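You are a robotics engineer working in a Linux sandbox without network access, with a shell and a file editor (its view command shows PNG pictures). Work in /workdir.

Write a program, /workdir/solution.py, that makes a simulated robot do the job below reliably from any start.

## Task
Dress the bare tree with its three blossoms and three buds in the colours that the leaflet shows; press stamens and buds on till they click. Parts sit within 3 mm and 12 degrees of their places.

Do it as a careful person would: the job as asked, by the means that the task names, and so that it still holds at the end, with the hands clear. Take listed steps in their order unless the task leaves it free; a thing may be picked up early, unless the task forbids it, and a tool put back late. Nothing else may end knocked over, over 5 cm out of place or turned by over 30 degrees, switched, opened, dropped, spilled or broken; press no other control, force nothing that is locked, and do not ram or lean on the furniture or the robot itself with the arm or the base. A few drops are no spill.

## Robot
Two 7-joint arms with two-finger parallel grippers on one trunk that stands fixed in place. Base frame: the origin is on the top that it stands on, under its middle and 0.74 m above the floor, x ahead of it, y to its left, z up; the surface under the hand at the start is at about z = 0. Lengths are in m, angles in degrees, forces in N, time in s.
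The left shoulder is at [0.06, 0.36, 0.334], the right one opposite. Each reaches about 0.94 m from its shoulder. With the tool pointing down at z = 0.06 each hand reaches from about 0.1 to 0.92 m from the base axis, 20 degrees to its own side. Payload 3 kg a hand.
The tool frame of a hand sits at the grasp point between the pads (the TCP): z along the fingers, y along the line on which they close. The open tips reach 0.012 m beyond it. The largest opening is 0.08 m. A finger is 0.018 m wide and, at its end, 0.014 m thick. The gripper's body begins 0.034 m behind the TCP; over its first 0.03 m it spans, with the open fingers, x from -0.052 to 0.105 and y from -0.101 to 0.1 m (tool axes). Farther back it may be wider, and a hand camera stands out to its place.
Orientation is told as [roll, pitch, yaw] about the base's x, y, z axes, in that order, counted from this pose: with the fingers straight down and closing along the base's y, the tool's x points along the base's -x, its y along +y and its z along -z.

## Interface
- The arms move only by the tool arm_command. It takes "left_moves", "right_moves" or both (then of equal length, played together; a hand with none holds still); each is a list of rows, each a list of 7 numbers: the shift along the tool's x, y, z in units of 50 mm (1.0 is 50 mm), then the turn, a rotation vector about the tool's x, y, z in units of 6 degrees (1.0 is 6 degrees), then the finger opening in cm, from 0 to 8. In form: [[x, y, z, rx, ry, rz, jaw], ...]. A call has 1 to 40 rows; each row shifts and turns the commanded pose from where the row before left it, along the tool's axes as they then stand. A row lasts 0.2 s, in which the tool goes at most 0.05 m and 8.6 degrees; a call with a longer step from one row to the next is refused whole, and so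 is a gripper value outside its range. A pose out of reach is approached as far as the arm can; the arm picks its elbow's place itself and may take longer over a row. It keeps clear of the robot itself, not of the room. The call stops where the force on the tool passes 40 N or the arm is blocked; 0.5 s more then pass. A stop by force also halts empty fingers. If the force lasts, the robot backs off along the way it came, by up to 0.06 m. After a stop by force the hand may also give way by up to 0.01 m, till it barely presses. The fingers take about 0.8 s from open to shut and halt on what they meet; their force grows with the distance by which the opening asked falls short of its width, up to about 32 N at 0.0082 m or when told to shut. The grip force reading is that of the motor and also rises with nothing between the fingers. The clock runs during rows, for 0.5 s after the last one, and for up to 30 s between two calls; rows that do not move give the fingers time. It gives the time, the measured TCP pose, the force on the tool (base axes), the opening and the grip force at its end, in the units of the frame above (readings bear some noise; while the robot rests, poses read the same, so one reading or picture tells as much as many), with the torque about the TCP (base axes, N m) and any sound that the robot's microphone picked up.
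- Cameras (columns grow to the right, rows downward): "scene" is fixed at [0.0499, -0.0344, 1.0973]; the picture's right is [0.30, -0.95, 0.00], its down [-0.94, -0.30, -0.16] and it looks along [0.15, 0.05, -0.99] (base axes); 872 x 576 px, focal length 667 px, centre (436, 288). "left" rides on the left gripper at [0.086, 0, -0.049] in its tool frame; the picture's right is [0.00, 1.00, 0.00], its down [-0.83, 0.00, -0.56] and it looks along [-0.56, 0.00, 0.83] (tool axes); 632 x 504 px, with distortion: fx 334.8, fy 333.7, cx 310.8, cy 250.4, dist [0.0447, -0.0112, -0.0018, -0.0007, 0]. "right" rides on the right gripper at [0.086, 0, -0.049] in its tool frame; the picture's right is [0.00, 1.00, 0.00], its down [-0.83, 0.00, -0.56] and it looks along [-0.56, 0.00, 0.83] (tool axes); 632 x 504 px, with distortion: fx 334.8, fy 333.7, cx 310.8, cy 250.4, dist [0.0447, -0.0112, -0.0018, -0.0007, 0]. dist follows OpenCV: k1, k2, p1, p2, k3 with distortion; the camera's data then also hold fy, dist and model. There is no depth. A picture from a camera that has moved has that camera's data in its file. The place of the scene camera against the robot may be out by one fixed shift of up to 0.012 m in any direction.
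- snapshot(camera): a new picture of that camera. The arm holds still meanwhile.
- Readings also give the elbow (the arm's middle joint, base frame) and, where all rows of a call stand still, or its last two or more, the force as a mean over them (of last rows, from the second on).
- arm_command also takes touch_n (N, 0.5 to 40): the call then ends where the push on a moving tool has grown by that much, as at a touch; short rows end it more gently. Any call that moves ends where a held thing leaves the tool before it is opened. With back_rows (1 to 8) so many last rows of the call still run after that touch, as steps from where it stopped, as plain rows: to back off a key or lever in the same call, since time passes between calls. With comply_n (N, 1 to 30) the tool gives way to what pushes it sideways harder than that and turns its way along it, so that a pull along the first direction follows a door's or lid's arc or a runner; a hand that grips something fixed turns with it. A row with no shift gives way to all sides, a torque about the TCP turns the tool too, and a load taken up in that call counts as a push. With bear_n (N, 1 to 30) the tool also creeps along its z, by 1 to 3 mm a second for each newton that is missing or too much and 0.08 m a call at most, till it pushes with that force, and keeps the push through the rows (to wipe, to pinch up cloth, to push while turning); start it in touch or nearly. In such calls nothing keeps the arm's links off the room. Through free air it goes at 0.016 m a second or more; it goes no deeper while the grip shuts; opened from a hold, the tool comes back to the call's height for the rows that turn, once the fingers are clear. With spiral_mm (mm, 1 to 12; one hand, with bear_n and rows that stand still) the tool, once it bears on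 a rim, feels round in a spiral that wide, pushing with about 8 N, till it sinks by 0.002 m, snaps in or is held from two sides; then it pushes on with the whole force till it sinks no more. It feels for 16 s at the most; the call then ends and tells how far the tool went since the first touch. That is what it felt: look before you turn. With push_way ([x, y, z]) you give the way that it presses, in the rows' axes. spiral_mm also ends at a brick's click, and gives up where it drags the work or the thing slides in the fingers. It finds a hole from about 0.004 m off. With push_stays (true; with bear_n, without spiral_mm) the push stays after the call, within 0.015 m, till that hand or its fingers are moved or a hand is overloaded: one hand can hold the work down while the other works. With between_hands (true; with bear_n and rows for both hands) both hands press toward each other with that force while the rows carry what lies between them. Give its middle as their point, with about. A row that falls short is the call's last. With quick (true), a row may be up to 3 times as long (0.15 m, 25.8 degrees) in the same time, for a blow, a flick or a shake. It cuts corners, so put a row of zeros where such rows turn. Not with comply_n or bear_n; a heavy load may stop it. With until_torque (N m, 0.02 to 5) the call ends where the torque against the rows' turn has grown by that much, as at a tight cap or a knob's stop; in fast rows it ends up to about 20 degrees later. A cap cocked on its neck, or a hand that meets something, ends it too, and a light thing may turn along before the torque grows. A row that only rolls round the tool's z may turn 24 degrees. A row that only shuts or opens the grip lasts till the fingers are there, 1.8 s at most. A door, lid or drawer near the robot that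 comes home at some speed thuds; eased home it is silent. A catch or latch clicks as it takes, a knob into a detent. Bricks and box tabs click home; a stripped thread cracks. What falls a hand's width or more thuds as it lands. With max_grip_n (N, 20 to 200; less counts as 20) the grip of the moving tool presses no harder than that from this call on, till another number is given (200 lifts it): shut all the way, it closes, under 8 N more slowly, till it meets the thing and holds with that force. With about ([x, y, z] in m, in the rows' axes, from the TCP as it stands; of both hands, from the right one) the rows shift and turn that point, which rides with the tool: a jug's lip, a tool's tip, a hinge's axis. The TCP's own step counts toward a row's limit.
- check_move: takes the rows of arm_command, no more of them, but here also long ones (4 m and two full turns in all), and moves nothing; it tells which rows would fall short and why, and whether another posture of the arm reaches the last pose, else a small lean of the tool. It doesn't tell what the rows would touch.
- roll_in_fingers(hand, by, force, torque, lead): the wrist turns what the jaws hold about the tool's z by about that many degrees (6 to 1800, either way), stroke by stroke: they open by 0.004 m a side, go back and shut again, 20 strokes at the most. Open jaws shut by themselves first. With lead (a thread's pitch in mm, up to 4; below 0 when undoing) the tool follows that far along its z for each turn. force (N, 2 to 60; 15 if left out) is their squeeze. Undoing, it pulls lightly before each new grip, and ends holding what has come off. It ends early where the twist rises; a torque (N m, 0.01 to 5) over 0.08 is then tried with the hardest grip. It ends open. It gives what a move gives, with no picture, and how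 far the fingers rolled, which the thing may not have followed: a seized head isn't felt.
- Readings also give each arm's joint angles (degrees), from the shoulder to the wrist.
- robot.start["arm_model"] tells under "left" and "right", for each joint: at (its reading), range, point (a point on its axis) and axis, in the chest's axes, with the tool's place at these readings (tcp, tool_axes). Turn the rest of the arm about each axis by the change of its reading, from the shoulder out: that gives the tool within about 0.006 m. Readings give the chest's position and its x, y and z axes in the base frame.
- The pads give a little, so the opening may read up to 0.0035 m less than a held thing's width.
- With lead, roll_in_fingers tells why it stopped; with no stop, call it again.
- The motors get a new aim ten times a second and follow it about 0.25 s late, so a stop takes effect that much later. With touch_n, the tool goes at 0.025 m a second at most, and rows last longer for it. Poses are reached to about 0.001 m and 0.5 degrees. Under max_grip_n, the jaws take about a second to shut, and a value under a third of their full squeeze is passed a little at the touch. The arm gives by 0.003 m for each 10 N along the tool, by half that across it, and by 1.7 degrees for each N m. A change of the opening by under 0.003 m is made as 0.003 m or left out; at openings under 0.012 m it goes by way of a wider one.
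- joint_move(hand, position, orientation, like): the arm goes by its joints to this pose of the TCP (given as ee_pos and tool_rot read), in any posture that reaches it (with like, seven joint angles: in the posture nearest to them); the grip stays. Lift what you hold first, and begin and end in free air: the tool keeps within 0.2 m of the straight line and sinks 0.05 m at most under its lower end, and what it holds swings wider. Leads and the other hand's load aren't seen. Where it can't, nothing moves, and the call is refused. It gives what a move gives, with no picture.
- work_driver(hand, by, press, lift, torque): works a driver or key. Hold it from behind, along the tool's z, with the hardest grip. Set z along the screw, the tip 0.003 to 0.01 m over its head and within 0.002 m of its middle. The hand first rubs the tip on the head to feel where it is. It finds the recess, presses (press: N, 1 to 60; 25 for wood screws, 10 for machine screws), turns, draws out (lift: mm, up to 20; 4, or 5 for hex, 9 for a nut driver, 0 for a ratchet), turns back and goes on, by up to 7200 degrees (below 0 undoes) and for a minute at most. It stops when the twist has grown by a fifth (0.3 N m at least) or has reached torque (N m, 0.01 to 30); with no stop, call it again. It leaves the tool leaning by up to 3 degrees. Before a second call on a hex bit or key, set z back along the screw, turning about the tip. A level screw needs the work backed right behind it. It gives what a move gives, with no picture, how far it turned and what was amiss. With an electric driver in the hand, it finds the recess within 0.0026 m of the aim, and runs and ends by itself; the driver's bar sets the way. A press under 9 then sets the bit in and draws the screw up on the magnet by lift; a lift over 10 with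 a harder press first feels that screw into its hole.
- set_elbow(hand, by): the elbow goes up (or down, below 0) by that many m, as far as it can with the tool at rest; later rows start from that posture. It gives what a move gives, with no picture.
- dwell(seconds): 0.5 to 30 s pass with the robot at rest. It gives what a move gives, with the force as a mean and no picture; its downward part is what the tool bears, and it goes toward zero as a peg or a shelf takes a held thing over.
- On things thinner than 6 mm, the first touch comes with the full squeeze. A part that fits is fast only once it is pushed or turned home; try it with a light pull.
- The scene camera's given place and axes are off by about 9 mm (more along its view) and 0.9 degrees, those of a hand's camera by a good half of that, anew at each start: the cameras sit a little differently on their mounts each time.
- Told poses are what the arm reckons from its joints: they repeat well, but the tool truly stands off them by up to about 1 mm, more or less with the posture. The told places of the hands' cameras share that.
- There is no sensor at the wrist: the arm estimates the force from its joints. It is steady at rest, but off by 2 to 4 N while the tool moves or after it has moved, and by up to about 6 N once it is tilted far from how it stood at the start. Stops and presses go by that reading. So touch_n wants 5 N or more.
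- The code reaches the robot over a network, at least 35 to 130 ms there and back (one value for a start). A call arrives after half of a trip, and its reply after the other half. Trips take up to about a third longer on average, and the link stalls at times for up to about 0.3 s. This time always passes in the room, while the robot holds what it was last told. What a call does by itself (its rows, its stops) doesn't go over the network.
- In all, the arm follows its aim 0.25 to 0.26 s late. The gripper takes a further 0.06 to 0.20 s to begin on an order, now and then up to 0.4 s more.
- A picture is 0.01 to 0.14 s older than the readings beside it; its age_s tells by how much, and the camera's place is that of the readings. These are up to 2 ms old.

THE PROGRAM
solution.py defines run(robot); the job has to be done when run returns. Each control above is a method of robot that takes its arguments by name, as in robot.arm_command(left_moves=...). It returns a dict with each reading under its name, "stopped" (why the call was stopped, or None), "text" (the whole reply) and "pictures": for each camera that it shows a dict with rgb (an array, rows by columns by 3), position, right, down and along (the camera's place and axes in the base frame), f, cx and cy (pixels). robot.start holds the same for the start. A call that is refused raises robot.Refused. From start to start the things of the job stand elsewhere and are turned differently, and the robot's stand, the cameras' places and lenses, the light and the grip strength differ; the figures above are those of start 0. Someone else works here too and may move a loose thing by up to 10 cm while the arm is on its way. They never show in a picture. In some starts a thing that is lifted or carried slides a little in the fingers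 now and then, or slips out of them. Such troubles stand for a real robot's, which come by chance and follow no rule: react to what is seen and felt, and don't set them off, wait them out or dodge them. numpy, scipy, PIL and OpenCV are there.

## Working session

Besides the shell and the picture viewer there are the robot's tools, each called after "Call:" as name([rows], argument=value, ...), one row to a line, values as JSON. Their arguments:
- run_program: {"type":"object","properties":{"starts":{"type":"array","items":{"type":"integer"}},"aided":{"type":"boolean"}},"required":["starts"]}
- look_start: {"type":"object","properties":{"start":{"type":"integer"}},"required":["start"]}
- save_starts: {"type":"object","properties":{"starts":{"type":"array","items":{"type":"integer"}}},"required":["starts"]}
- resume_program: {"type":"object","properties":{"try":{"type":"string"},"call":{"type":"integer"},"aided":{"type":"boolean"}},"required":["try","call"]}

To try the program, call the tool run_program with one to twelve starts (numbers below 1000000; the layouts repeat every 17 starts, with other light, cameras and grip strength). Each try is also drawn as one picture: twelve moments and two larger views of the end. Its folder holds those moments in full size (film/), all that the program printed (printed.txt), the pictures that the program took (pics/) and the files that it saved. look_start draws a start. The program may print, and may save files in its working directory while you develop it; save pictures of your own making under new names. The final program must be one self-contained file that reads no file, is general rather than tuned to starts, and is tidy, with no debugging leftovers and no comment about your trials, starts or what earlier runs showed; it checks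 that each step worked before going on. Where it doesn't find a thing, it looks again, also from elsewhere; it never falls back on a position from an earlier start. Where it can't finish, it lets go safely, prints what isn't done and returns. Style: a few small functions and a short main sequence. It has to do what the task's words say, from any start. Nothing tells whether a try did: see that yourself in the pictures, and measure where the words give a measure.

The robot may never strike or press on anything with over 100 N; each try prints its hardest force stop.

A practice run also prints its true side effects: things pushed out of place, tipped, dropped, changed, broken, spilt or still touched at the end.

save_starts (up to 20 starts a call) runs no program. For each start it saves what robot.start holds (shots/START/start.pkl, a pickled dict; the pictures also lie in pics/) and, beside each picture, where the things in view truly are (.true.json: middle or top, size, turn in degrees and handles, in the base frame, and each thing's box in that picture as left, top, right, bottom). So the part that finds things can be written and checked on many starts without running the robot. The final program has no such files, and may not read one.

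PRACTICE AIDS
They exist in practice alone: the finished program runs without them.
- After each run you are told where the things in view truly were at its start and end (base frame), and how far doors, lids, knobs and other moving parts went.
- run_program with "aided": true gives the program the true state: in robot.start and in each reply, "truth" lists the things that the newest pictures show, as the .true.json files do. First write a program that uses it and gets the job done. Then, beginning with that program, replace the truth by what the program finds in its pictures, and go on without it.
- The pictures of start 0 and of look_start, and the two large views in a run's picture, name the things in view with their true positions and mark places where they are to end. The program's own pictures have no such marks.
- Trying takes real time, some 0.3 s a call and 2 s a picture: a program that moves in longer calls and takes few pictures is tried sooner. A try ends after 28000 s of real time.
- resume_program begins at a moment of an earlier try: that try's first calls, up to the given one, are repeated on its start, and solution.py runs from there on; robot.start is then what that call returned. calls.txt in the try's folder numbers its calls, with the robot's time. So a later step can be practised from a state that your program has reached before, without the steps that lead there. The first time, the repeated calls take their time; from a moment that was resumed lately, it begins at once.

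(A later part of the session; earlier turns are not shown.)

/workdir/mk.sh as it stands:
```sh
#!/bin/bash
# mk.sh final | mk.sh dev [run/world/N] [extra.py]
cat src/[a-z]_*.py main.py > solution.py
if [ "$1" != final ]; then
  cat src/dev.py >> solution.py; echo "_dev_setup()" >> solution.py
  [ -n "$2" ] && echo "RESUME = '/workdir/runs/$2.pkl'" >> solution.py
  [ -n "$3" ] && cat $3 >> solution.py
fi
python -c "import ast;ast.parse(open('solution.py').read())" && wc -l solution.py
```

```bash
cd /workdir && bash mk.sh final && wc -l solution.py && ls src && tail -40 runs/037_start2010/log.txt
```

```text
1860 solution.py
1860 solution.py
a_base.py
b_fit.py
c_scene.py
d_parts.py
dev.py
e_world.py
f_look.py
g_grip.py
h_mount.py
i_room.py
   [255] t=1086.0 joint right [0.3221, -0.2499, 0.0441] [0.2, -27.9, 119.6] F[0.6, 1.6, -1.1] w=0.0198 err 0.2 dq 4.1 J [9, 8, 8, 164, 62, 30, -163]  
   [256] t=1087.2 arm_c right [0.3201, -0.2464, 0.034] [0.3, -27.9, 119.5] F[1.4, 0.8, -1.0] w=0.0198   
   [257] t=1089.2 arm_c right [0.3204, -0.2465, 0.028] [0.2, -27.9, 120.1] F[1.0, 0.6, -0.6] w=0.0198  stopped in row 5 (right hand): the force on the tool changed by as much as was asked; the  
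   [258] t=1090.2 arm_c right [0.3204, -0.2465, 0.028] [0.2, -27.9, 120.1] F[1.1, 0.7, -0.6] w=0.0317   
   [259] t=1091.8 arm_c right [0.3257, -0.2567, 0.0769] [0.1, -28.3, 119.6] F[-0.3, 1.6, 0.1] w=0.0317   
   [260] t=1096.4 joint right [0.3368, -0.2303, 0.1133] [0.1, 20.0, 39.9] F[-0.4, 1.7, -0.7] w=0.0317 err 0.9 dq 4.4 J [22, -4, 4, 160, -6, 44, -8]  
   [262] t=1098.4 joint right [0.3935, -0.272, 0.0715] [-0.2, 65.2, -20.1] F[-0.9, 3.2, 1.5] w=0.0317 err 0.4 dq 0.3 J [0, 33, 3, 123, 19, 87, 10]  
measure pink bud 0.98 [ 0.3191 -0.2451  0.0257] [0.0493 0.0018 0.9988]
GRIP pink bud [ 0.3191 -0.2451  0.009 ] [0. 0. 1.] left regrips 0 cost 36
   [264] t=1100.2 arm_c left [0.4002, 0.3994, 0.6202] [0.1, 0.0, -0.2] F[-1.4, -0.2, -0.2] w=0.0353   
   [265] t=1101.8 joint right [0.3947, -0.293, 0.2031] [7.9, 54.2, -9.7] F[0.8, 1.9, 0.1] w=0.0317 err 0.2 dq 1.8 J [-1, 9, 2, 131, 16, 93, 8]  
   [266] t=1103.8 joint right [0.3999, -0.3997, 0.6199] [-0.3, 0.0, 0.0] F[1.4, 1.7, -0.4] w=0.0317 err 0.3 dq 0.4 J [-6, -32, 0, 106, 0, 105, -6]  
   [267] t=1106.7 joint left [0.3963, -0.2174, 0.1841] [0.3, 4.7, 8.8] F[-1.1, -0.2, 1.2] w=0.0353 err 0.4 dq 0.5 J [58, 31, 1, 97, 5, 54, 65]  
   [268] t=1107.8 joint left [0.3188, -0.2449, 0.077] [0.0, -0.1, 9.9] F[-0.8, 0.0, 0.2] w=0.0353 err 0.4 dq 0.3 J [67, 39, 0, 102, 0, 39, 77]  
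still there pink bud True [-1.  -0.6  0. ] 0.91
   [270] t=1110.5 arm_c left [0.3189, -0.2454, 0.027] [0.0, 0.0, 9.9] F[-0.8, -0.5, 0.0] w=0.0353   
   [271] t=1111.5 arm_c left [0.3189, -0.2453, 0.0271] [0.0, 0.0, 9.9] F[-0.8, -0.5, -0.1] w=0.0194   
   [272] t=1113.5 arm_c left [0.3186, -0.2449, 0.0767] [0.0, 0.0, 9.9] F[-1.0, 1.0, 0.4] w=0.0194   
   [273] t=1114.9 joint left [0.3506, -0.1966, 0.1133] [0.2, -0.1, -4.3] F[-0.4, 0.8, -0.5] w=0.0194 err 0.2 dq 0.9 J [62, 31, 1, 110, -1, 40, 59]  
   [274] t=1116.1 joint left [0.3721, -0.1486, 0.1422] [0.1, 0.2, -16.7] F[-0.8, -0.7, -0.2] w=0.0194 err 0.6 dq 2.8 J [56, 23, 3, 117, -2, 40, 43]  
   [275] t=1117.3 joint left [0.3884, -0.0925, 0.1698] [0.0, 0.1, -30.8] F[0.8, -0.5, -0.1] w=0.0194 err 0.6 dq 1.9 J [52, 15, 2, 125, -1, 40, 24]  
   [276] t=1118.6 joint left [0.3948, -0.0341, 0.1918] [0.1, 0.1, -45.1] F[-0.3, -1.0, 0.1] w=0.0194 err 0.4 dq 2.2 J [48, 7, 2, 133, 0, 40, 5]  
track [-0.3 -0.2 -0.2] [ 0.28 -0.06 -0.19]
in fingers pink bud was [-0.2  0.  18.1] is [ 0.3 -0.  20.7] [-1.5  0.4] 0.84
   [278] t=1120.4 arm_c left [0.3942, -0.0351, 0.1681] [0.5, -1.6, -45.1] F[-0.5, -0.2, -0.5] w=0.0194   
   [279] t=1122.6 arm_c left [0.3937, -0.0353, 0.1621] [0.5, -1.5, -45.1] F[-1.1, 0.9, -0.3] w=0.0194  stopped in row 8 (left hand): the force on the tool changed by as much as was asked; the c 
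   [280] t=1129.6 arm_c left [0.3929, -0.0355, 0.1567] [0.5, -2.3, -44.9] F[-2.5, -2.3, 1.6] w=0.0194  stopped in row 3 (left hand): it sank and bears again, or is held from two sides; the comm 
threaded [-0.9 -0.3  1.8]
   [281] t=1130.4 arm_c left [0.393, -0.0356, 0.1565] [0.5, -2.4, -44.9] F[-3.0, -3.1, 4.3] w=0.0194   
   [282] t=1131.2 arm_c left [0.3931, -0.0356, 0.1564] [0.5, -2.4, -44.9] F[-3.8, -1.7, 6.9] w=0.0194   
   [283] t=1132.0 arm_c left [0.3931, -0.0356, 0.1563] [0.5, -2.4, -44.9] F[-4.4, -0.9, 9.3] w=0.0194   
   [284] t=1132.8 arm_c left [0.3931, -0.0356, 0.1552] [0.4, -2.3, -44.9] F[-5.4, -0.4, 12.3] w=0.0194   HEARD snap
   [285] t=1133.6 arm_c left [0.3931, -0.0356, 0.1552] [0.4, -2.4, -44.9] F[-2.1, -3.4, 2.9] w=0.0194   
   [286] t=1134.6 arm_c left [0.3937, -0.0345, 0.1551] [0.4, -2.4, -44.9] F[-0.5, -0.6, 0.1] w=0.0317   
   [287] t=1136.0 arm_c left [0.3932, -0.0348, 0.1915] [0.4, -2.4, -44.9] F[0.0, -0.8, 0.0] w=0.0317   
track [-0.7 -1.1  0. ] [ 0.08  0.19 -0.42]
sits pink bud on peg 6 True [-1.6 -1.7  0.5] 0.68
RESULT pink bud on peg 6 True
   [289] t=1139.4 joint left [0.4008, 0.3993, 0.62] [0.3, 0.0, 0.0] F[-0.9, -0.5, 0.4] w=0.0317 err 1.1 dq 0.3 J [-6, -31, 0, 106, 0, 105, -6]  
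The tree is dressed.
```

```bash
cd /workdir && sed -n 1,520p solution.py
```

```text
"""Dress the blossom tree as its leaflet shows.

The hand cameras survey the table, read the leaflet and are calibrated on the pot's gravel.
Each part is then stood upright on a free spot if need be, gripped from above, measured in
the fingers and put on its peg; stamens and buds are pressed till they click.
Lengths are in metres and angles in degrees.
"""
import functools
import itertools
from dataclasses import dataclass, replace

import cv2
import numpy as np
from scipy.optimize import least_squares
from scipy.sparse.csgraph import dijkstra
from scipy.spatial.transform import Rotation

UP = np.array([0.0, 0.0, 1.0])
TOOL_DOWN = np.diag([-1.0, 1.0, -1.0])
CAMERA_AT = np.array([0.086, 0.0, -0.049])
CAMERA_LOOKS = np.array([-0.5625, 0.0, 0.8268])
TIP = 0.012


class Trouble(Exception):
    """A step did not work out; the caller looks again and tries anew."""


class Upset(Trouble):
    """The tree or something else that stands in the way is not where it was."""


# ---------------------------------------------------------------- geometry

def unit(v):
    v = np.asarray(v, float)
    return v / np.linalg.norm(v, axis=-1, keepdims=True)


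def length(v):
    return np.linalg.norm(v, axis=-1)


def angle(a, b):
    return np.degrees(np.arccos(np.clip(np.sum(unit(a) * unit(b), -1), -1, 1)))


def heading(v):
    return np.degrees(np.arctan2(v[..., 1], v[..., 0]))


def wrap(degrees, period=360):
    return (degrees + period / 2) % period - period / 2


def turn(axis, degrees):
    return Rotation.from_rotvec(np.multiply.outer(np.radians(degrees), axis)).as_matrix()


def attitude(yaw, pitch=0.0, roll=0.0):
    """Tool axes; a positive pitch raises the camera's side of the hand."""
    angles = np.stack(np.broadcast_arrays(roll, pitch, yaw), -1)
    return Rotation.from_euler('xyz', angles, degrees=True).as_matrix() @ TOOL_DOWN


def turn_onto(old, new):
    """The shortest turn from one direction to another."""
    return turn(unit(np.cross(old, new) + [1e-9, 0, 0]), angle(old, new))


def frame_along(axis):
    return turn_onto(UP, axis)


def grid(*values):
    return np.stack(np.meshgrid(*values, indexing='ij'), -1).astype(float)


def table(*values):
    return grid(*values).reshape(-1, len(values))


def span(half, step):
    return step * np.arange(-round(half / step), round(half / step) + 1)


@dataclass
class Pose:
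    """A place and its axes (as columns), or a stack of them."""
    p: np.ndarray
    R: np.ndarray

    def __getitem__(self, index):
        return Pose(self.p[index], self.R[index])

    def outer(self, points):
        return np.asarray(points) @ np.swapaxes(self.R, -1, -2) + self.p[..., None, :]

    def moved(self, change):
        """Shifted by change[:3] and turned by the rotation vector change[3:], in its own axes."""
        return Pose(self.at(change[:3]), self.R @ Rotation.from_rotvec(change[3:6]).as_matrix())

    def at(self, point):
        return self.p + self.R @ np.asarray(point, float)

    def inner(self, points):
        return (points - self.p) @ self.R

    def __matmul__(self, other):
        return Pose(self.p + (self.R @ other.p[..., None])[..., 0], self.R @ other.R)

    @property
    def inverse(self):
        back = np.swapaxes(self.R, -1, -2)
        return Pose(-(back @ self.p[..., None])[..., 0], back)

    @property
    def axis(self):
        return self.R[..., 2]

    def shifted(self, by):
        return Pose(self.p + by, self.R)

    def backed(self, distance):
        return self.shifted(-distance * self.axis)


def stack(poses):
    return Pose(np.array([a.p for a in poses]), np.array([a.R for a in poses]))


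def aimed_at(target, distance, R):
    """The tool pose with these axes whose camera sees the target from that far."""
    return Pose(target - np.asarray(distance)[..., None] * (R @ CAMERA_LOOKS) - R @ CAMERA_AT, R)


class Picture:
    """One picture by a hand with this opening; `mount` corrects the told place and axes of its camera."""

    def __init__(self, data, mount, gains, opening):
        self.opening = opening
        self.rgb = cv2.GaussianBlur(np.asarray(data['rgb'], np.float32), (0, 0), 0.6) * gains
        self.focus = np.array([data['f'], data.get('fy', data['f'])])
        self.middle = np.array([data['cx'], data['cy']])
        self.dist = np.array(data.get('dist', np.zeros(5)), float)
        axes = np.column_stack([data['right'], data['down'], data['along']])
        self.told = Pose(np.array(data['position']), Rotation.from_matrix(axes).as_matrix())
        self.camera = self.told.moved(mount)

    def project(self, points):
        q = self.camera.inner(np.asarray(points))
        x, y = np.moveaxis(np.clip(q[..., :2] / np.maximum(q[..., 2:], 1e-3), -1.6, 1.6), -1, 0)
        r, (k1, k2, p1, p2, k3) = x * x + y * y, self.dist
        gain = 1 + r * (k1 + r * (k2 + r * k3))
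        bent = [x * gain + 2 * p1 * x * y + p2 * (r + 2 * x * x), y * gain + p1 * (r + 2 * y * y) + 2 * p2 * x * y]
        return np.stack(bent, -1) * self.focus + self.middle

    def bearings(self, pixels):
        """Rays through the pixels, in the camera's axes."""
        flat = (np.asarray(pixels, float).reshape(-1, 1, 2) - self.middle) / self.focus
        flat = cv2.undistortPoints(flat, np.eye(3), self.dist)[:, 0]
        return np.c_[flat, np.ones(len(flat))]

    def meet(self, bearings, height):
        rays = bearings @ self.camera.R.T
        return self.camera.p + rays * ((height - self.camera.p[2]) / np.minimum(rays[:, 2:], -1e-3))

    def on_level(self, pixels, height):
        return self.meet(self.bearings(pixels), height)

    def shows(self, pixels, margin=2):
        return np.all((pixels > margin) & (pixels < np.array(self.rgb.shape[1::-1]) - 1 - margin), -1)

    def sample(self, points):
        """The colours at a two-dimensional array of places."""
        return lookup(self.rgb, self.project(points))


def lookup(image, pixels):
    return cv2.remap(image, pixels.astype(np.float32), None, cv2.INTER_LINEAR, borderMode=cv2.BORDER_REPLICATE)


# ---------------------------------------------------------------- arms

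class Chain:
    """The joints of one arm, from the robot's own model; all methods take stacks."""

    def __init__(self, start, name):
        model = start['arm_model'][name]
        chest = Pose(np.array(start['chest position']), np.array(start['chest axes']).T)
        self.rest = np.array(model['at'])
        self.low, self.high = np.array(model['range']).T
        self.middle = (self.low + self.high) / 2
        self.points = chest.outer(model['point'])
        self.axes = unit(model['axis']) @ chest.R.T
        self.tool = Pose(chest.at(model['tcp']), chest.R @ np.array(model['tool_axes']).T)
        self.shoulder = self.points[0]
        self.sense = np.sign(self.axes[0, 2])

    def forward(self, joints):
        """Joint places, joint axes and tool poses."""
        R, shift, points, axes = np.tile(np.eye(3), (len(joints), 1, 1)), np.zeros((len(joints), 3)), [], []
        for point, axis, change in zip(self.points, self.axes, (joints - self.rest).T):
            points.append(R @ point + shift)
            axes.append(R @ axis)
            R = R @ turn(axis, change)
            shift = points[-1] - R @ point
        return np.stack(points, 1), np.stack(axes, 1), Pose(R @ self.tool.p + shift, R @ self.tool.R)

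    def guess(self, poses):
        bearing = heading(poses.backed(0.2).p - self.shoulder)
        twist = self.sense * (bearing - heading(poses.R[..., 1]) + 90)
        joints = np.tile([0.0, 5, 0, 135, 0, 45, 0], (len(bearing), 1))
        joints[:, 0], joints[:, 6] = self.sense * bearing, self.middle[6] + wrap(twist - self.middle[6])
        return joints

    def solve(self, poses, seed=None):
        """Joint angles with the elbow up and away from the limits, and whether they reach."""
        joints = self.guess(poses) if seed is None else np.array(np.broadcast_to(seed, (len(poses.p), 7)))
        tidy = np.array([0, 0, 1.0, 0, 0.4, 0, 0]) * 1e-4
        for step in range(40):
            points, axes, tool = self.forward(joints)
            twist = Rotation.from_matrix(poses.R @ tool.R.transpose(0, 2, 1)).as_rotvec()
            miss = np.c_[poses.p - tool.p, 0.3 * twist]
            slope = np.concatenate([np.cross(axes, tool.p[:, None] - points), 0.3 * axes], 2)
            over = joints - np.clip(joints, self.low + 12, self.high - 12)
            limit, ease = 2e-3 * (over != 0), 1.0 if step < 30 else 0.01
            stiff = ease * (tidy + limit) + 1e-3
            pull = (slope @ miss[..., None])[..., 0] - ease * np.radians(tidy * joints + limit * over)
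            normal = slope @ slope.transpose(0, 2, 1) + stiff[:, None] * np.eye(7)
            change = np.degrees(np.linalg.solve(normal, pull[..., None])[..., 0])
            change /= np.maximum(1, abs(change).max(1, keepdims=True) / 20)
            joints = np.clip(joints + change, self.low + 3, self.high - 3)
        return joints, length(miss) < 0.001


class Arm:
    """Commands for one hand. `state` is the newest reply, which both arms share."""

    def __init__(self, robot, name, state):
        self.robot, self.name, self.state = robot, name, state
        self.chain = Chain(robot.start, name)
        self.side = np.sign(self.chain.shoulder[1])
        self.aim, self.jaw, self.load, self.clicked = self.pose, self.width, None, False
        self.mount, self.gains, self.dead_ends = np.zeros(6), 1, []
        self.parking = Pose(np.array([0.4, 0.4 * self.side, 0.62]), attitude(0))
        self.parked_joints = self.chain.solve(stack([self.parking]))[0]

    def read(self, key):
        return np.array(self.state[f'{self.name}_{key}'], float)

    @property
    def pose(self):
        return Pose(self.read('ee_pos'), attitude(*self.read('tool_rot')[::-1]))

    @property
    def joints(self):
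        return self.read('joint angles')

    @property
    def width(self):
        return float(self.read('width'))

    @property
    def push(self):
        return self.read('ft_force')[2]

    @property
    def holding(self):
        slipped = self.width < 0.008 or 'left the tool' in str(self.state.get('stopped'))
        return self.load is not None and self.jaw == 0 and not slipped

    def arrived(self, goal):
        now = self.pose
        return length(now.p - goal.p) < 0.004 and max(angle(now.R.T, goal.R.T)) < 3

    def note(self, reply, goal):
        self.state.update(reply)
        self.clicked |= any(word in str(reply.get('heard')) for word in ('snap', 'click'))
        self.aim = goal if not reply['stopped'] and self.arrived(goal) else self.pose

    def command(self, rows, goal, **options):
        moves = [[*map(float, row), float(np.clip(self.jaw * 100, 0, 8))] for row in rows]
        try:
            reply = self.robot.arm_command(**{f'{self.name}_moves': moves}, **options)
        except self.robot.Refused as refusal:
            raise Trouble(f'the {self.name} arm refuses a move: {refusal}') from None
        self.note(reply, goal)

    def glide(self, goal, step=0.012, **options):
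        """Move along a straight line; tells whether the tool got there."""
        start = self.aim
        twist = Rotation.from_matrix(start.R.T @ goal.R).as_rotvec(degrees=True)
        count = int(np.clip(np.ceil(max(length(goal.p - start.p) / step, length(twist) / 4)), 1, 40))
        rows = []
        for i in range(count):
            R = start.R @ Rotation.from_rotvec(twist * i / count, degrees=True).as_matrix()
            rows.append([*(R.T @ (goal.p - start.p) / count / 0.05), *(twist / count / 6)])
        self.command(rows, goal, **options)
        return not self.state['stopped'] and self.arrived(goal)

    def swing(self, goal, joints):
        """Move by the joints; tells whether the robot took the order."""
        angles = Rotation.from_matrix(goal.R @ TOOL_DOWN).as_euler('xyz', degrees=True)
        try:
            reply = self.robot.joint_move(hand=self.name, position=goal.p.tolist(),
                                          orientation=angles.tolist(), like=joints.tolist())
        except self.robot.Refused:
            return False
        self.note(reply, goal)
        if self.load and not self.holding:
            raise Trouble(f'the {self.load} has slipped out of the fingers')
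        if reply['stopped'] or not self.arrived(goal):
            self.dead_ends.append(joints)
            raise Upset(f'the {self.name} arm stopped on its way')
        return True

    def set_jaw(self, width):
        self.jaw = width
        self.command([np.zeros(6)], self.aim)

    def snap(self):
        return self.robot.snapshot(camera=self.name)['pictures'][self.name]

    def develop(self, shot):
        return Picture(shot, self.mount, self.gains, self.width)

    def look(self):
        return self.develop(self.snap())

# ---------------------------------------------------------------- fitting shapes to pictures

def tints(rgb):
    """Red and blue against green, as logarithms that shade leaves nearly alone."""
    red, green, blue = np.moveaxis(np.log(rgb + 6), -1, 0)
    return red - green, blue - green


def blueness(rgb):
    red, blue = tints(rgb)
    return blue - red


def greenness(rgb):
    return -np.maximum(*tints(rgb))


def turned_body(profile):
    """Points on a body of revolution about z, from (radius, height) pairs."""
    radius, height = np.repeat(profile, 48, 0).T
    around = np.tile(np.arange(48) * np.pi / 24, len(profile))
    return np.c_[radius * np.cos(around), radius * np.sin(around), height]


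def corners(half):
    return table([-1, 1], [-1, 1], [-1, 1]) * half


def outline(picture, points):
    """Evenly spread places on the silhouette of a convex body, and their outward normals."""
    pixels = picture.project(points)
    hull = cv2.convexHull(pixels.astype(np.float32), returnPoints=False)[:, 0]
    chords = pixels[np.roll(hull, -1)] - pixels[hull] + 1e-9
    run = np.r_[0, np.cumsum(length(chords))]
    stops = np.linspace(0, run[-1], int(np.clip(run[-1] / 1.5, 12, 240)), endpoint=False)
    k = np.searchsorted(run, stops, 'right') - 1
    share = ((stops - run[k]) / length(chords[k]))[:, None]
    return points[hull[k]] * (1 - share) + points[np.roll(hull, -1)[k]] * share, unit(chords[k, ::-1] * [1, -1])


def edges(picture, score, pixels, normals, reach):
    """How far along each normal the score falls most steeply, and by how much."""
    steps = span(reach + 2, 0.5)
    values = score(lookup(picture.rgb, pixels[:, None] + steps[:, None] * normals[:, None]))
    falls = values[:, :-6] - values[:, 6:]
    k, i = np.argmax(falls[:, 1:-1], 1) + 1, np.arange(len(pixels))
    before, fall, after = falls[i, k - 1], falls[i, k], falls[i, k + 1]
    fine = np.clip((before - after) / np.minimum(before - 2 * fall + after, -1e-6), -2, 2) / 4
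    return steps[3:-3][k] + fine, np.where(picture.shows(pixels), fall, 0)


def fit_outline(pictures, bodies, score, contrast, start, spread, reaches=(8, 5, 3, 2, 1.5)):
    """Move a thing made of convex bodies till its silhouette lies on the score's edges.

    `spread` is the likely error of `start` along and about its own axes. Gives the pose and
    the share of the silhouette that found an edge.
    """
    change, prior = np.zeros(6), np.diag(1 / np.r_[spread[:3], np.radians(spread[3:])].clip(1e-7) ** 2)
    for reach in reaches:
        pose, slopes, gaps, seen = start.moved(change), [], [], []
        nudged = stack([start.moved(change + 1e-5 * step) for step in np.eye(6)])
        for picture, body in itertools.product(pictures, bodies):
            points, normals = outline(picture, pose.outer(body))
            pixels = picture.project(points)
            gap, fall = edges(picture, score, pixels, normals, reach)
            motion = picture.project(nudged.outer(pose.inner(points))) - pixels
            slopes.append((np.sum(motion * normals, -1).T / 1e-5)[fall > contrast])
            gaps.append(gap[fall > contrast])
            seen.append(picture.shows(pixels).sum())
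        slope, gap, step = np.concatenate(slopes), np.concatenate(gaps), np.zeros(6)
        for _ in range(4):
            weighted = 0.5 * slope.T / (1 + ((gap - slope @ step) / (0.3 * reach)) ** 2)
            step = np.linalg.solve(weighted @ slope + prior, weighted @ gap - prior @ change)
        change = change + step
    return start.moved(change), np.sum(abs(gap - slope @ step) < 0.8) / max(sum(seen), 20)


# ---------------------------------------------------------------- the tree

GRAVEL_HALF = np.array([0.057, 0.122, 0.0])
GRAVEL_LEVEL = 0.046


def level_pose(x, y, z, yaw=0.0):
    return Pose(np.array([x, y, z], float), turn(UP, yaw))


def in_plain_view(picture, pixels):
    """Which pixels lie in the picture, above the fingers or between them."""
    between = abs(pixels[..., 0] - picture.middle[0]) < 1560 * picture.opening
    return picture.shows(pixels) & ((pixels[..., 1] < 365) | between)


def top_view(picture, places):
    """The colours on a grid of places, and which of them are in plain view."""
    pixels = picture.project(places)
    return lookup(picture.rgb, pixels), in_plain_view(picture, pixels)


def best_rectangle(evidence, places, half, yaws):
    """The level pose of the rectangle that has most evidence inside and least around it."""
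    step = places[1, 0, 0] - places[0, 0, 0]
    offsets = grid(*[span(length(half) + 0.03, step)] * 2, [0])[:, :, 0]
    found = []
    for yaw in yaws:
        beyond = np.max(abs(offsets @ turn(UP, yaw))[..., :2] - half[:2], -1)
        inside, around = beyond < 0, (beyond > 0) & (beyond < 0.03)
        response = cv2.filter2D(evidence, -1, inside / inside.sum() - around / around.sum(),
                                borderType=cv2.BORDER_CONSTANT)
        found.append((response.max(), yaw, *places.reshape(-1, 3)[response.argmax()]))
    response, yaw, *place = max(found)
    return level_pose(*place, yaw), response


def find_pot(pictures):
    """The pose of the speckled gravel bed, or None."""
    places = grid(span(0.36, 0.002) + 0.35, span(0.55, 0.002), [GRAVEL_LEVEL])[:, :, 0]
    speckled, seen = 0, 0.01
    for picture in pictures:
        colours, shown = top_view(picture, places)
        light = np.log(colours.sum(-1) + 20)
        grain = cv2.medianBlur(abs(light - cv2.blur(light, (5, 5))), 5)
        speckled, seen = speckled + (grain > 0.05) * shown, seen + shown
    pot, response = best_rectangle(speckled / seen, places, GRAVEL_HALF, range(-90, 90, 5))
    return pot if response > 0.3 else None


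def fit_pot(pictures, pot):
    return fit_outline(pictures, [corners(GRAVEL_HALF)], lambda rgb: -blueness(rgb), 0.2, pot,
                       [0.02, 0.02, 0, 0, 0, 5], (24, 16, 10, 6, 3, 2))


def pebbles(picture, pot, margin=0.015):
    """Bearings and descriptors of marks on the gravel."""
    places = pot.outer(grid(*[span(half + margin, 0.0004) for half in GRAVEL_HALF[:2]], [0])[:, :, 0])
    colours, shown = top_view(picture, places)
    grey = np.clip(colours.mean(-1), 0, 255).astype(np.uint8)
    marks, descriptors = cv2.SIFT_create(contrastThreshold=0.03).detectAndCompute(grey, shown.astype(np.uint8))
    if len(marks) < 10:
        return np.zeros((0, 3)), np.zeros((0, 128), np.float32)
    return picture.bearings(picture.project(lookup(places, cv2.KeyPoint_convert(marks)[None])[0])), descriptors


def landmarks(picture, pot):
    """The marks on the gravel with their places in the pot's frame."""
    rays, signs = pebbles(picture, pot, -0.003)
    return pot.inner(picture.meet(rays, pot.p[2])), signs


def pair_up(first, second):
    pairs = cv2.BFMatcher().knnMatch(first, second, k=2) if min(len(first), len(second)) > 1 else []
    return np.array([(a.queryIdx, a.trainIdx) for a, b in pairs if a.distance < 0.7 * b.distance], int).reshape(-1, 2).T


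def calibrate(pictures, pot):
    """The camera's mount and the gravel's level that make all views of the gravel agree."""
    marks, links = [pebbles(picture, pot) for picture in pictures], []
    for (one, (rays, signs)), (two, (others, counter)) in itertools.combinations(zip(pictures, marks), 2):
        i, k = pair_up(signs, counter)
        if len(i) >= 15:
            flat = [1000 * picture.meet(b, pot.p[2])[:, :2] for picture, b in ((one, rays[i]), (two, others[k]))]
            agree = cv2.findHomography(*flat, cv2.RANSAC, 0.5)[1][:, 0] > 0
            links += [(one, rays[i][agree], two, others[k][agree])] if agree.sum() >= 12 else []
    if len(links) < 6:
        raise Trouble('the gravel is not seen well enough to calibrate a camera')

    def gaps(x):
        for picture in pictures:
            picture.camera = picture.told.moved(x)
        return np.concatenate([one.meet(a, x[6]) - two.meet(b, x[6]) for one, a, two, b in links])[:, :2].ravel()

    best = least_squares(gaps, np.r_[np.zeros(6), pot.p[2]], loss='soft_l1', f_scale=0.0003, x_scale=0.001).x
    gaps(best)
    return best[:6], best[6]


def track(picture, pot, marks):
    """The pot's pose as this one picture shows it, from the landmarks on its gravel."""
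    rays, signs = pebbles(picture, pot, 0.03)
    pairs = [(pair_up(signs, known), places) for places, known in marks]
    rays, places = np.concatenate([rays[i] for (i, _), _ in pairs]), np.concatenate([p[k] for (_, k), p in pairs])
    flat = [1000 * points[:, :2] for points in (places, picture.meet(rays, pot.p[2]))]
    agree = cv2.estimateAffinePartial2D(*flat, ransacReprojThreshold=1)[1][:, 0] > 0 if len(rays) > 30 else []
    if sum(agree) < 30:
        raise Upset('the gravel is not where it was')

    def gaps(x):
        seen = picture.camera.inner(pot.moved(x).outer(places[agree]))
        return np.r_[(seen / seen[:, 2:] - rays[agree])[:, :2].ravel(), x[2], 0.2 * x[3:5]]
```

```bash
cd /workdir && sed -n 520,980p solution.py
```

```text
    return pot.moved(least_squares(gaps, np.zeros(6), loss='soft_l1', f_scale=0.002, x_scale=0.001).x)

# ---------------------------------------------------------------- board and leaflet

BOARD_HALF = np.array([0.15, 0.38, 0.0])
BOARD_LEVEL = 0.009
PANEL_LEVEL = 0.059
PANEL_SCALE = 0.548
PAGE = turn([0, 1, 0], -60)


def blobs(mask, least, closing=1):
    """The convex hulls of the mask's patches that cover at least so many pixels."""
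    mask = cv2.morphologyEx(mask.astype(np.uint8), cv2.MORPH_CLOSE, np.ones((closing, closing)))
    hulls = map(cv2.convexHull, cv2.findContours(mask, cv2.RETR_EXTERNAL, cv2.CHAIN_APPROX_SIMPLE)[0])
    return [hull for hull in hulls if cv2.contourArea(hull) >= least]


def middle_of(hull):
    moments = cv2.moments(hull)
    return np.array([moments['m10'], moments['m01']]) / moments['m00']


def find_board(pictures, pot):
    """The rough pose of the board under the pot, which is bluer than the gravel."""
    places = grid(span(0.3, 0.005) + pot.p[0], span(0.65, 0.005) + pot.p[1], [BOARD_LEVEL])[:, :, 0]
    grey, seen = 0, 0.01
    for picture in pictures:
        colours, shown = top_view(picture, places)
        grey, seen = grey + np.clip(blueness(colours) + 0.15, 0, 0.25) * shown, seen + shown
    return best_rectangle(grey / seen, places, BOARD_HALF, heading(pot.R[:, 0]) + span(15, 3))[0]


def fit_board(pictures, start):
    return fit_outline(pictures, [corners(BOARD_HALF)], blueness, 0.1, start, [0.02, 0.02, 0, 0, 0, 3], (16, 8, 4, 2))


def grey_balance(pictures, places):
    """Gains that make these grey places look neutral to the camera that took the pictures."""
    views = [top_view(picture, places[None]) for picture in pictures]
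    colours = np.concatenate([np.zeros((1, 3))] + [colours[shown] for colours, shown in views]) + 1
    return np.median(colours[:, 1:2] / colours, 0).astype(np.float32)


def fit_panel(pictures, start):
    frame = corners([0.0342, 0.0685, 0]) @ PAGE.T
    return fit_outline(pictures, [frame], lambda rgb: -np.log(rgb[..., 0] + 6), 0.4, start,
                       [0.02, 0.02, 0.002, 0, 0, 10], (14, 9, 5, 3, 2, 1.5))


def find_panel(pictures, pot):
    """The level pose at the middle of the leaflet's blue-framed view from above, or None."""
    fits = []
    for picture in pictures:
        for hull in blobs(blueness(picture.rgb) > 0.2, 1200, 9):
            place = picture.on_level(middle_of(hull), PANEL_LEVEL)[0]
            if pot.inner(place)[0] > 0.1 and picture.shows(hull).all():
                fits.append(fit_panel([picture], Pose(place, pot.R)))
    panel, support = max(fits, key=lambda fit: fit[1], default=(None, 0))
    return panel if support > 0.6 else None

# ---------------------------------------------------------------- parts

@dataclass(frozen=True)
class Kind:
    """A sort of part."""
    name: str
    family: str
    profile: tuple     # (radius, height) pairs
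    hold: float        # the height at which it is gripped when it stands
    side_hold: float   # the same when it lies
    steady: float      # the tilt from which it still falls upright
    rise: float        # how high its base sits over its peg's seat

    @property
    def radius(self):
        return max(radius for radius, _ in self.profile)

    @property
    def height(self):
        return self.profile[-1][1]

    @property
    def body(self):
        return turned_body(self.profile)


HUB_HEIGHT = 0.009
LARGE = Kind('large ring', 'ring', ((0.010, 0), (0.021, 0.005), (0.028, 0.014), (0.028, 0.018)), 0.019, 0.017, 95, 0)
SMALL = Kind('small ring', 'ring', ((0.008, 0), (0.015, 0.004), (0.0195, 0.011), (0.0195, 0.015)),
             0.018, 0.014, 95, HUB_HEIGHT)
STAMEN = Kind('stamen', 'stamen', ((0.0069, 0), (0.0068, 0.0218)), 0.021, 0.016, 19, 0.018)
BUD = Kind('bud', 'bud', ((0.0074, 0), (0.0096, 0.004), (0.0104, 0.008), (0.0106, 0.016), (0.0083, 0.024), (0.0021, 0.0307)),
           0.018, 0.017, 19, 0)
HUB_TOP = turned_body([(0.0078, HUB_HEIGHT)])


@dataclass(eq=False)
class Part:
    """A part whose pose has its origin in the middle of its base."""
    kind: Kind
    colour: str
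    pose: Pose
    sure: bool = False

    @property
    def middle(self):
        return self.pose.at([0, 0, self.kind.height / 2])

    @property
    def tilt(self):
        return angle(self.pose.axis, UP)

    def __str__(self):
        return f'{self.colour} {self.kind.name}'


@dataclass(frozen=True)
class Job:
    """A part that is to sit on a peg."""
    peg: int
    kind: Kind
    colour: str

    def fits(self, part):
        return (part.kind, part.colour) == (self.kind, self.colour)

    def __str__(self):
        return f'{self.colour} {self.kind.name} on peg {self.peg + 1}'


def standing(kind, middle, axis=UP):
    return Pose(middle - axis * kind.height / 2, frame_along(axis))


def limeness(rgb):
    """Naught for wood, board and paper; above it for hubs and stamens, below it for pink and red."""
    red, blue = tints(rgb)
    return -blue - 1.5 * red


def petal_colour(colours):
    red, blue = tints(np.median(colours.reshape(-1, 3), 0))
    return 'white' if red < 0.35 else 'pink' if blue > 0.13 * red else 'red'


def circle(pose, radius, count=40):
    around = np.arange(count) * 2 * np.pi / count
    return pose.outer(radius * np.c_[np.cos(around), np.sin(around), np.zeros(count)])


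def likeness_to(picture, places):
    """A score that is highest for the colour that the picture shows at these places."""
    colour = np.log(np.median(picture.sample(places[None])[0], 0) + 6)

    def likeness(rgb):
        change = np.log(rgb + 6) - colour
        return -abs(change.mean(-1)) - 4 * change.std(-1)

    return likeness


def petal_reach(picture, top, radius, slack):
    """How far the petals reach all round the z axis of `top`, sought about the given radius."""
    near, far = (picture.project(circle(top, r)) for r in (radius, radius + 0.001))
    scale, likeness = length(far - near) / 0.001, likeness_to(picture, circle(top, radius - slack - 0.002))
    return radius + edges(picture, likeness, near, unit(far - near), slack * scale.mean())[0] / scale


def ring_at(picture, hub):
    """The ring round a hub that is seen at this place."""
    facing = Pose(hub, frame_along(unit(picture.camera.p - hub)))
    reach = np.percentile(petal_reach(picture, facing, 0.023, 0.008), 65)
    colour = petal_colour(picture.sample(circle(facing, 0.0125)[None]))
    return Part(LARGE if reach > 0.0232 else SMALL, colour, Pose(hub - HUB_HEIGHT * UP, np.eye(3)))


def sightings(picture, rest):
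    """The parts in a picture, roughly placed; `rest` tells where a ray meets a loose part."""
    rgb = cv2.GaussianBlur(picture.rgb, (0, 0), 0.8)
    (red, blue), lime = tints(rgb), limeness(rgb)
    yellow = (blue < -0.55) & (red > 0) & (lime > 0.25)
    pale = (lime > 0.14) & ~cv2.dilate(np.uint8(yellow | (red < -0.2)), np.ones((5, 5))).astype(bool)
    hubs, parts = [], []
    for mark, mask in (('hub', cv2.medianBlur(np.uint8(pale), 3)), ('yellow', yellow), ('rosy', lime < -0.7)):
        for hull in blobs(mask, 30, 3):
            place = rest(picture, middle_of(hull)) if in_plain_view(picture, hull[:, 0]).all() else None
            if place is None:
                continue
            rays = unit(picture.bearings(hull))
            size = length(place - picture.camera.p) * length(rays[:, None] - rays).max()
            if mark == 'hub' and 0.010 < size < 0.026 and cv2.contourArea(hull) > 0.04 * cv2.arcLength(hull, True) ** 2:
                hubs.append(middle_of(hull))
                parts.append(ring_at(picture, place))
            elif mark == 'yellow' and 0.011 < size < 0.05:
                parts.append(Part(STAMEN, 'yellow', standing(STAMEN, place)))
            elif mark == 'rosy' and 0.015 < size < 0.07 and all(cv2.pointPolygonTest(hull, hub, True) < -2 for hub in hubs):
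                colour = petal_colour(lookup(rgb, (hull + middle_of(hull)) / 2))
                kind = BUD if size < 0.032 and colour == 'pink' else SMALL if size < 0.047 else LARGE
                parts += [Part(kind, colour, standing(kind, place))] if colour != 'white' else []
    return parts


def with_petals(pictures, part):
    """The same part; a ring has its x axis turned towards the tip of one of its five petals."""
    if part.kind.family != 'ring':
        return part
    top = part.pose @ Pose((part.kind.height - 0.002) * UP, np.eye(3))
    reach = [petal_reach(picture, top, part.kind.radius - 0.001, 0.003) for picture in pictures]
    petal = np.median(np.reshape(reach, (5 * len(pictures), -1)), 0)
    return replace(part, pose=part.pose.moved(np.r_[0, 0, 0, 0, 0, -np.angle(np.fft.fft(petal)[1]) / 5]))


def hubness(rgb):
    return np.clip(limeness(rgb), 0, 0.25) + 0.5 * np.log(rgb[..., 1] + 30)


def yellowness(rgb):
    return (rgb[..., 0] - rgb[..., 2]) / (rgb[..., 0].mean(1, keepdims=True) + 20)


def budness(rgb):
    """Pink or green, with the seam between the two closed up."""
    return cv2.morphologyEx(np.clip(abs(limeness(rgb)), 0, 1.2), cv2.MORPH_CLOSE, np.ones((1, 9)))


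LOOKS = {'ring': (hubness, 0.08), 'stamen': (yellowness, 0.12), 'bud': (budness, 0.25)}


def fit_part(pictures, kind, pivot, starts, spread, **options):
    """The best fit from some first guesses at the part's pose; `spread` counts in the pivot's frame."""
    body = HUB_TOP if kind.family == 'ring' else kind.body
    fits = []
    for start in starts:
        inner = pivot.inverse @ start
        pose, support = fit_outline(pictures, [inner.outer(body)], *LOOKS[kind.family], pivot, spread, **options)
        fits.append((pose @ inner, support))
    return max(fits, key=lambda fit: fit[1])


def beads(pictures, pose):
    """How orange the rim of a stamen is at the end that the pose takes for its top."""
    rim = circle(pose @ Pose(0.021 * UP, np.eye(3)), 0.0058)
    return sum(np.sort(tints(picture.sample(rim[None])[0])[0])[-14:].mean() for picture in pictures)


def misfit(pictures, ring):
    """By how many pixels the outline of the ring misses the edge of the petals."""
    misses = []
    for picture in pictures:
        points, normals = outline(picture, ring.pose.outer(ring.kind.body))
        likeness = likeness_to(picture, circle(ring.pose @ Pose(0.005 * UP, np.eye(3)), 0.013))
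        misses.append(abs(edges(picture, likeness, picture.project(points), normals, 10)[0]).mean())
    return np.mean(misses)


def crossing(pictures, places):
    """The point nearest to the rays from the cameras through these places, and its distance from them."""
    eyes = np.array([picture.camera.p for picture in pictures])
    rays = unit(np.array(places) - eyes)
    across = np.eye(3) - rays[:, :, None] * rays[:, None]
    point = np.linalg.solve(across.sum(0), np.einsum('kij,kj->i', across, eyes))
    return point, length(np.einsum('kij,kj->ki', across, point - eyes)).max()


def measure(pictures, seen):
    """The exact pose of a part from its sightings in some pictures, or None if they do not agree."""
    kind, ring = seen[0].kind, seen[0].kind.family == 'ring'
    mark = HUB_HEIGHT if ring else kind.height / 2
    point, miss = crossing(pictures, [part.pose.at(mark * UP) for part in seen])
    if miss > 0.006:
        return None
    leans = [(0, 0)] + [(lean, way) for lean in ((40,) if ring else (90,)) for way in range(0, 360, 60 if ring else 30)]
    frames = [turn(UP, way) @ turn([0, 1, 0], lean) for lean, way in leans + ([] if ring else [(180, 0)])]
    starts = [Pose(point - mark * R[:, 2], R) for R in frames]
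    pose, support = fit_part(pictures, kind, Pose(point, np.eye(3)), starts, [0.005] * 3 + [30] * 3)
    if support < 0.5:
        return None
    ends = [pose, pose @ Pose((HUB_HEIGHT if ring else kind.height) * UP, turn([1, 0, 0], 180))]
    if ring:
        best = min((Part(size, seen[0].colour, end, True) for size in (LARGE, SMALL) for end in ends),
                   key=lambda part: misfit(pictures, part))
        return best if misfit(pictures, best) < 4.5 else None
    return Part(kind, seen[0].colour, max(ends, key=lambda end: beads(pictures, end)) if kind is STAMEN else pose, True)


# ---------------------------------------------------------------- room to move

def spheres(radius, *values):
    places = table(*values)
    return np.c_[places, np.full(len(places), radius)]


HAND = np.concatenate([
    spheres(0.010, [-0.016, 0, 0.016], span(0.092, 0.0115), [-0.044]),
    spheres(0.032, [0], span(0.072, 0.024), [-0.075, -0.125]),
    spheres(0.006, [-0.046], span(0.039, 0.013), [-0.047, -0.065, -0.084]),
    spheres(0.018, [0.096], [-0.008, 0.008], [-0.057, -0.07]),
    spheres(0.018, [0.05, 0.072], [0], [-0.078]),
    spheres(0.052, [0], [0], [-0.125, -0.165, -0.205, -0.25, -0.3])])
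FINGER = np.concatenate([
    spheres(0.0005, span(0.0085, 0.0085), [0.0005, 0.007, 0.0135], [0.0115, 0.003, -0.006]),
    spheres(0.002, span(0.009, 0.009), [0.004, 0.013, 0.024], [-0.015, -0.026])])

FOREARM = np.array([(0, 0, 0.056), (0, 0.04, 0.054), (0, 0.082, 0.052), (0.06, 0.09, 0.04), (0.12, 0.085, 0.04),
                    (0.18, 0.05, 0.048), (0.23, 0, 0.06), (0.3, 0, 0.062), (0.37, 0, 0.062)])


def hand_spheres(jaw, load=None):
    """Spheres (x, y, z, radius) in the tool's frame that stand for the hand and what it holds."""
    finger = FINGER + [0, jaw / 2, 0, 0]
    carried = load.pose.outer(load.kind.body[::4]) if load else np.zeros((0, 3))
    return np.concatenate([HAND, finger, finger * [1, -1, 1, 1], np.c_[carried, np.full(len(carried), 0.0005)]])


@dataclass
class Solid:
    """A box of these half sizes, widened in its x and y by a radius; gaps from it count `ease` times."""
    pose: Pose
    half: tuple
    radius: float = 0.0
    ease: float = 1.0

    def distance(self, points):
        out = np.maximum(abs(self.pose.inner(points)) - self.half, 0)
        return np.hypot(np.maximum(np.hypot(out[..., 0], out[..., 1]) - self.radius, 0), out[..., 2])


def rod(start, end, radius):
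    start, end = np.asarray(start), np.asarray(end)
    return Solid(Pose((start + end) / 2, frame_along(unit(end - start))), (0, 0, length(end - start) / 2), radius)


def block(pose, low, high):
    return Solid(pose @ Pose(np.add(low, high) / 2, np.eye(3)), np.subtract(high, low) / 2)


def part_solid(part, margin=0.002):
    kind = part.kind
    if part.sure:
        return rod(part.pose.at([0, 0, -margin]), part.pose.at([0, 0, kind.height + margin]), kind.radius + margin)
    return rod(part.middle - 0.014 * UP, part.middle + 0.014 * UP, max(kind.radius, kind.height / 2) + 0.005)


def gaps(solids, places, radii):
    """For each row of spheres, the least distance from the solids; 0.03 stands for plenty."""
    middles = places.mean(1)
    reach = (length(places - middles[:, None]) + radii).max(1) + 0.03
    least = np.full(len(places), 0.03)
    for solid in solids:
        near = np.flatnonzero(solid.distance(middles) < reach)
        if len(near):
            least[near] = np.minimum(least[near], solid.ease * (solid.distance(places[near]) - radii).min(1))
    return least


def hand_gaps(solids, tools, hand):
    return gaps(solids, tools.outer(hand[:, :3]), hand[:, 3])


def link_gaps(solids, arm, joints):
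    """The same for the forearm and the elbow at these joint angles."""
    points, axes, _ = arm.chain.forward(joints)
    along, aside = arm.chain.sense * axes[:, None, 4], arm.chain.sense * axes[:, None, 5]
    places = points[:, None, 5] - FOREARM[:, :1] * along + FOREARM[:, 1:2] * aside
    return gaps(solids, np.concatenate([places, points[:, None, 3]], 1), np.r_[FOREARM[:, 2], 0.115])


SEATS = np.array([(-0.022, 0.092, 0.067), (-0.036, 0.004, 0.081), (-0.030, -0.084, 0.061),
                  (0.044, 0.058, 0.097), (0.040, -0.034, 0.109), (0.040, -0.108, 0.089)])
PEGS = [(0.0024, 0.026)] * 3 + [(0.0033, 0.009)] * 3
PETAL_HEADING = -85
CORNER = np.array([0.397, -0.697])  # where the walls meet, from the middle of the board
ORIGIN = Pose(np.zeros(3), np.eye(3))


class World:
    """What is known of the table: loose parts, jobs done, and the poses of pot, board and leaflet."""

    def __init__(self, arms):
        self.arms, self.loose, self.done, self.snags, self.upset = arms, [], [], [], False
        self.pot = self.pot_home = self.board = self.panel = self.focus = None
        self.seats, self.marks, self.surveys = SEATS, [], 0
        self.chance = np.random.default_rng(0)

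    def floor(self):
        board = [block(self.board, -BOARD_HALF - 0.02 * UP, BOARD_HALF)] if self.board else []
        return [block(ORIGIN, [-2, -2, -1], [2, 2, 0])] + board

    def level(self, places, margin=0.0):
        """The height of the gravel, the board or the table at these places."""
        tops = ((self.pot, GRAVEL_HALF), (self.board, BOARD_HALF))
        return np.max([pose.p[2] * (abs(pose.inner(places)) < half + margin)[..., :2].all(-1) for pose, half in tops], 0)

    def leaflet(self):
        return block(self.panel @ Pose(np.zeros(3), PAGE), [-0.09, -0.088, -0.2], [0.245, 0.34, 0.002])

    def tree(self):
        solids = [block(self.pot, [-0.065, -0.128, -0.05], [0.065, 0.128, -0.002])]
        for seat in self.pot.outer(SEATS):
            solids += [rod(self.pot.at([0, 0, 0.015]), seat - 0.022 * UP, 0.014),
                       rod(seat - 0.03 * UP, seat - 0.004 * UP, 0.032)]
        return solids

    def dressing(self, but=None):
        """The pegs and what is on them."""
        solids = [rod(seat, seat + (height + 0.003) * UP, radius + 0.004)
                  for k, (seat, (radius, height)) in enumerate(zip(self.pot.outer(SEATS), PEGS)) if k != but]
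        return solids + [part_solid(self.seated(job)) for job in self.done if job.peg != but]

    def seated(self, job, pot=None):
        """The job's part as it is to sit."""
        place = (pot or self.pot).at(self.seats[job.peg] + job.kind.rise * UP)
        return Part(job.kind, job.colour, Pose(place, np.eye(3)), True)

    def mistwist(self, kind, headings):
        """By how much a ring with a petal at these headings is turned against the leaflet's drawing."""
        return (kind.family == 'ring') * abs(wrap(headings - heading(self.pot.R[:, 0]) - PETAL_HEADING, 72))

    def robot(self, arm):
        """The post between the arms, and the zones that the robot keeps this arm out of while the other is parked."""
        zones = []
        for other in self.arms:
            foot = other.chain.shoulder * [1, 1, 0]
            zones += [rod(foot, foot + 0.1 * UP, 0.1), rod(foot, foot + 0.42 * UP, 0.093),
                      block(Pose(foot, np.eye(3)), [-0.16, -0.1, 0], [0.03, 0.1, 0.1])]
            if other is not arm:
                points = other.chain.forward(other.parked_joints)[0][0]
                zones += [rod(points[1], points[3], 0.11), rod(points[3], points[5], 0.13),
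                          rod(foot + 0.2 * UP, foot + 0.42 * UP, 0.125),
                          block(other.parking, [-0.12, -0.12, -0.3], [0.13, 0.12, 0.03])]
        post = [rod([0, 0, 0], [0, 0, 0.14], 0.075), rod([0, 0, 0], [-0.05, 0, 1.0], 0.04)]
        return post + [replace(zone, ease=3) for zone in zones]

    def obstacles(self, arm, but=None):
        """All but the floor; `but` is a loose part or the number of a peg to leave out."""
        solids = self.robot(arm) + [part_solid(part) for part in self.loose if part is not but]
        solids += self.tree() + self.dressing(but) if self.pot else [block(ORIGIN, [0.1, -1, 0], [1, 1, 0.2])]
        solids.append(self.leaflet() if self.panel else block(ORIGIN, [0.54, -1, 0], [1, 1, 0.27]))
        back, side = self.board.p[:2] + CORNER if self.board else (0.69, -0.58)
        walls = block(ORIGIN, [back, -2, 0], [2, 2, 2]), block(ORIGIN, [-2, -2, 0], [2, side, 2])
        return solids + [replace(wall, ease=0.35) for wall in walls] + [block(ORIGIN, [-2, -2, 0], [-0.1, 2, 0.35])]

    def rest(self, picture, pixel):
        """Where a loose part seen at this pixel would lie, or None where none can be seen."""
        place = picture.on_level(pixel, self.pot.p[2] + 0.009)[0]
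        for _ in range(2):
            place = picture.on_level(pixel, self.level(place) + 0.009)[0]
        off = place - self.board.p
        ray = np.linspace(place + 0.004 * UP, picture.camera.p, 80)
        dressed = [part_solid(self.seated(job), 0.004) for job in self.done]
        hidden = any(solid.distance(ray).min() == 0 for solid in [self.leaflet(), *dressed])
        return place if place[0] > -0.1 and off[0] < CORNER[0] and CORNER[1] < off[1] < 0.6 and not hidden else None


def reachable(world, arm, legs, jaw, load=None, but=None):
    """For options that each pass through the poses of `legs`, a list of stacks.

    Gives the least gap to the obstacles, below naught for an option that will not do, and the
    joint angles at the first pose.
```

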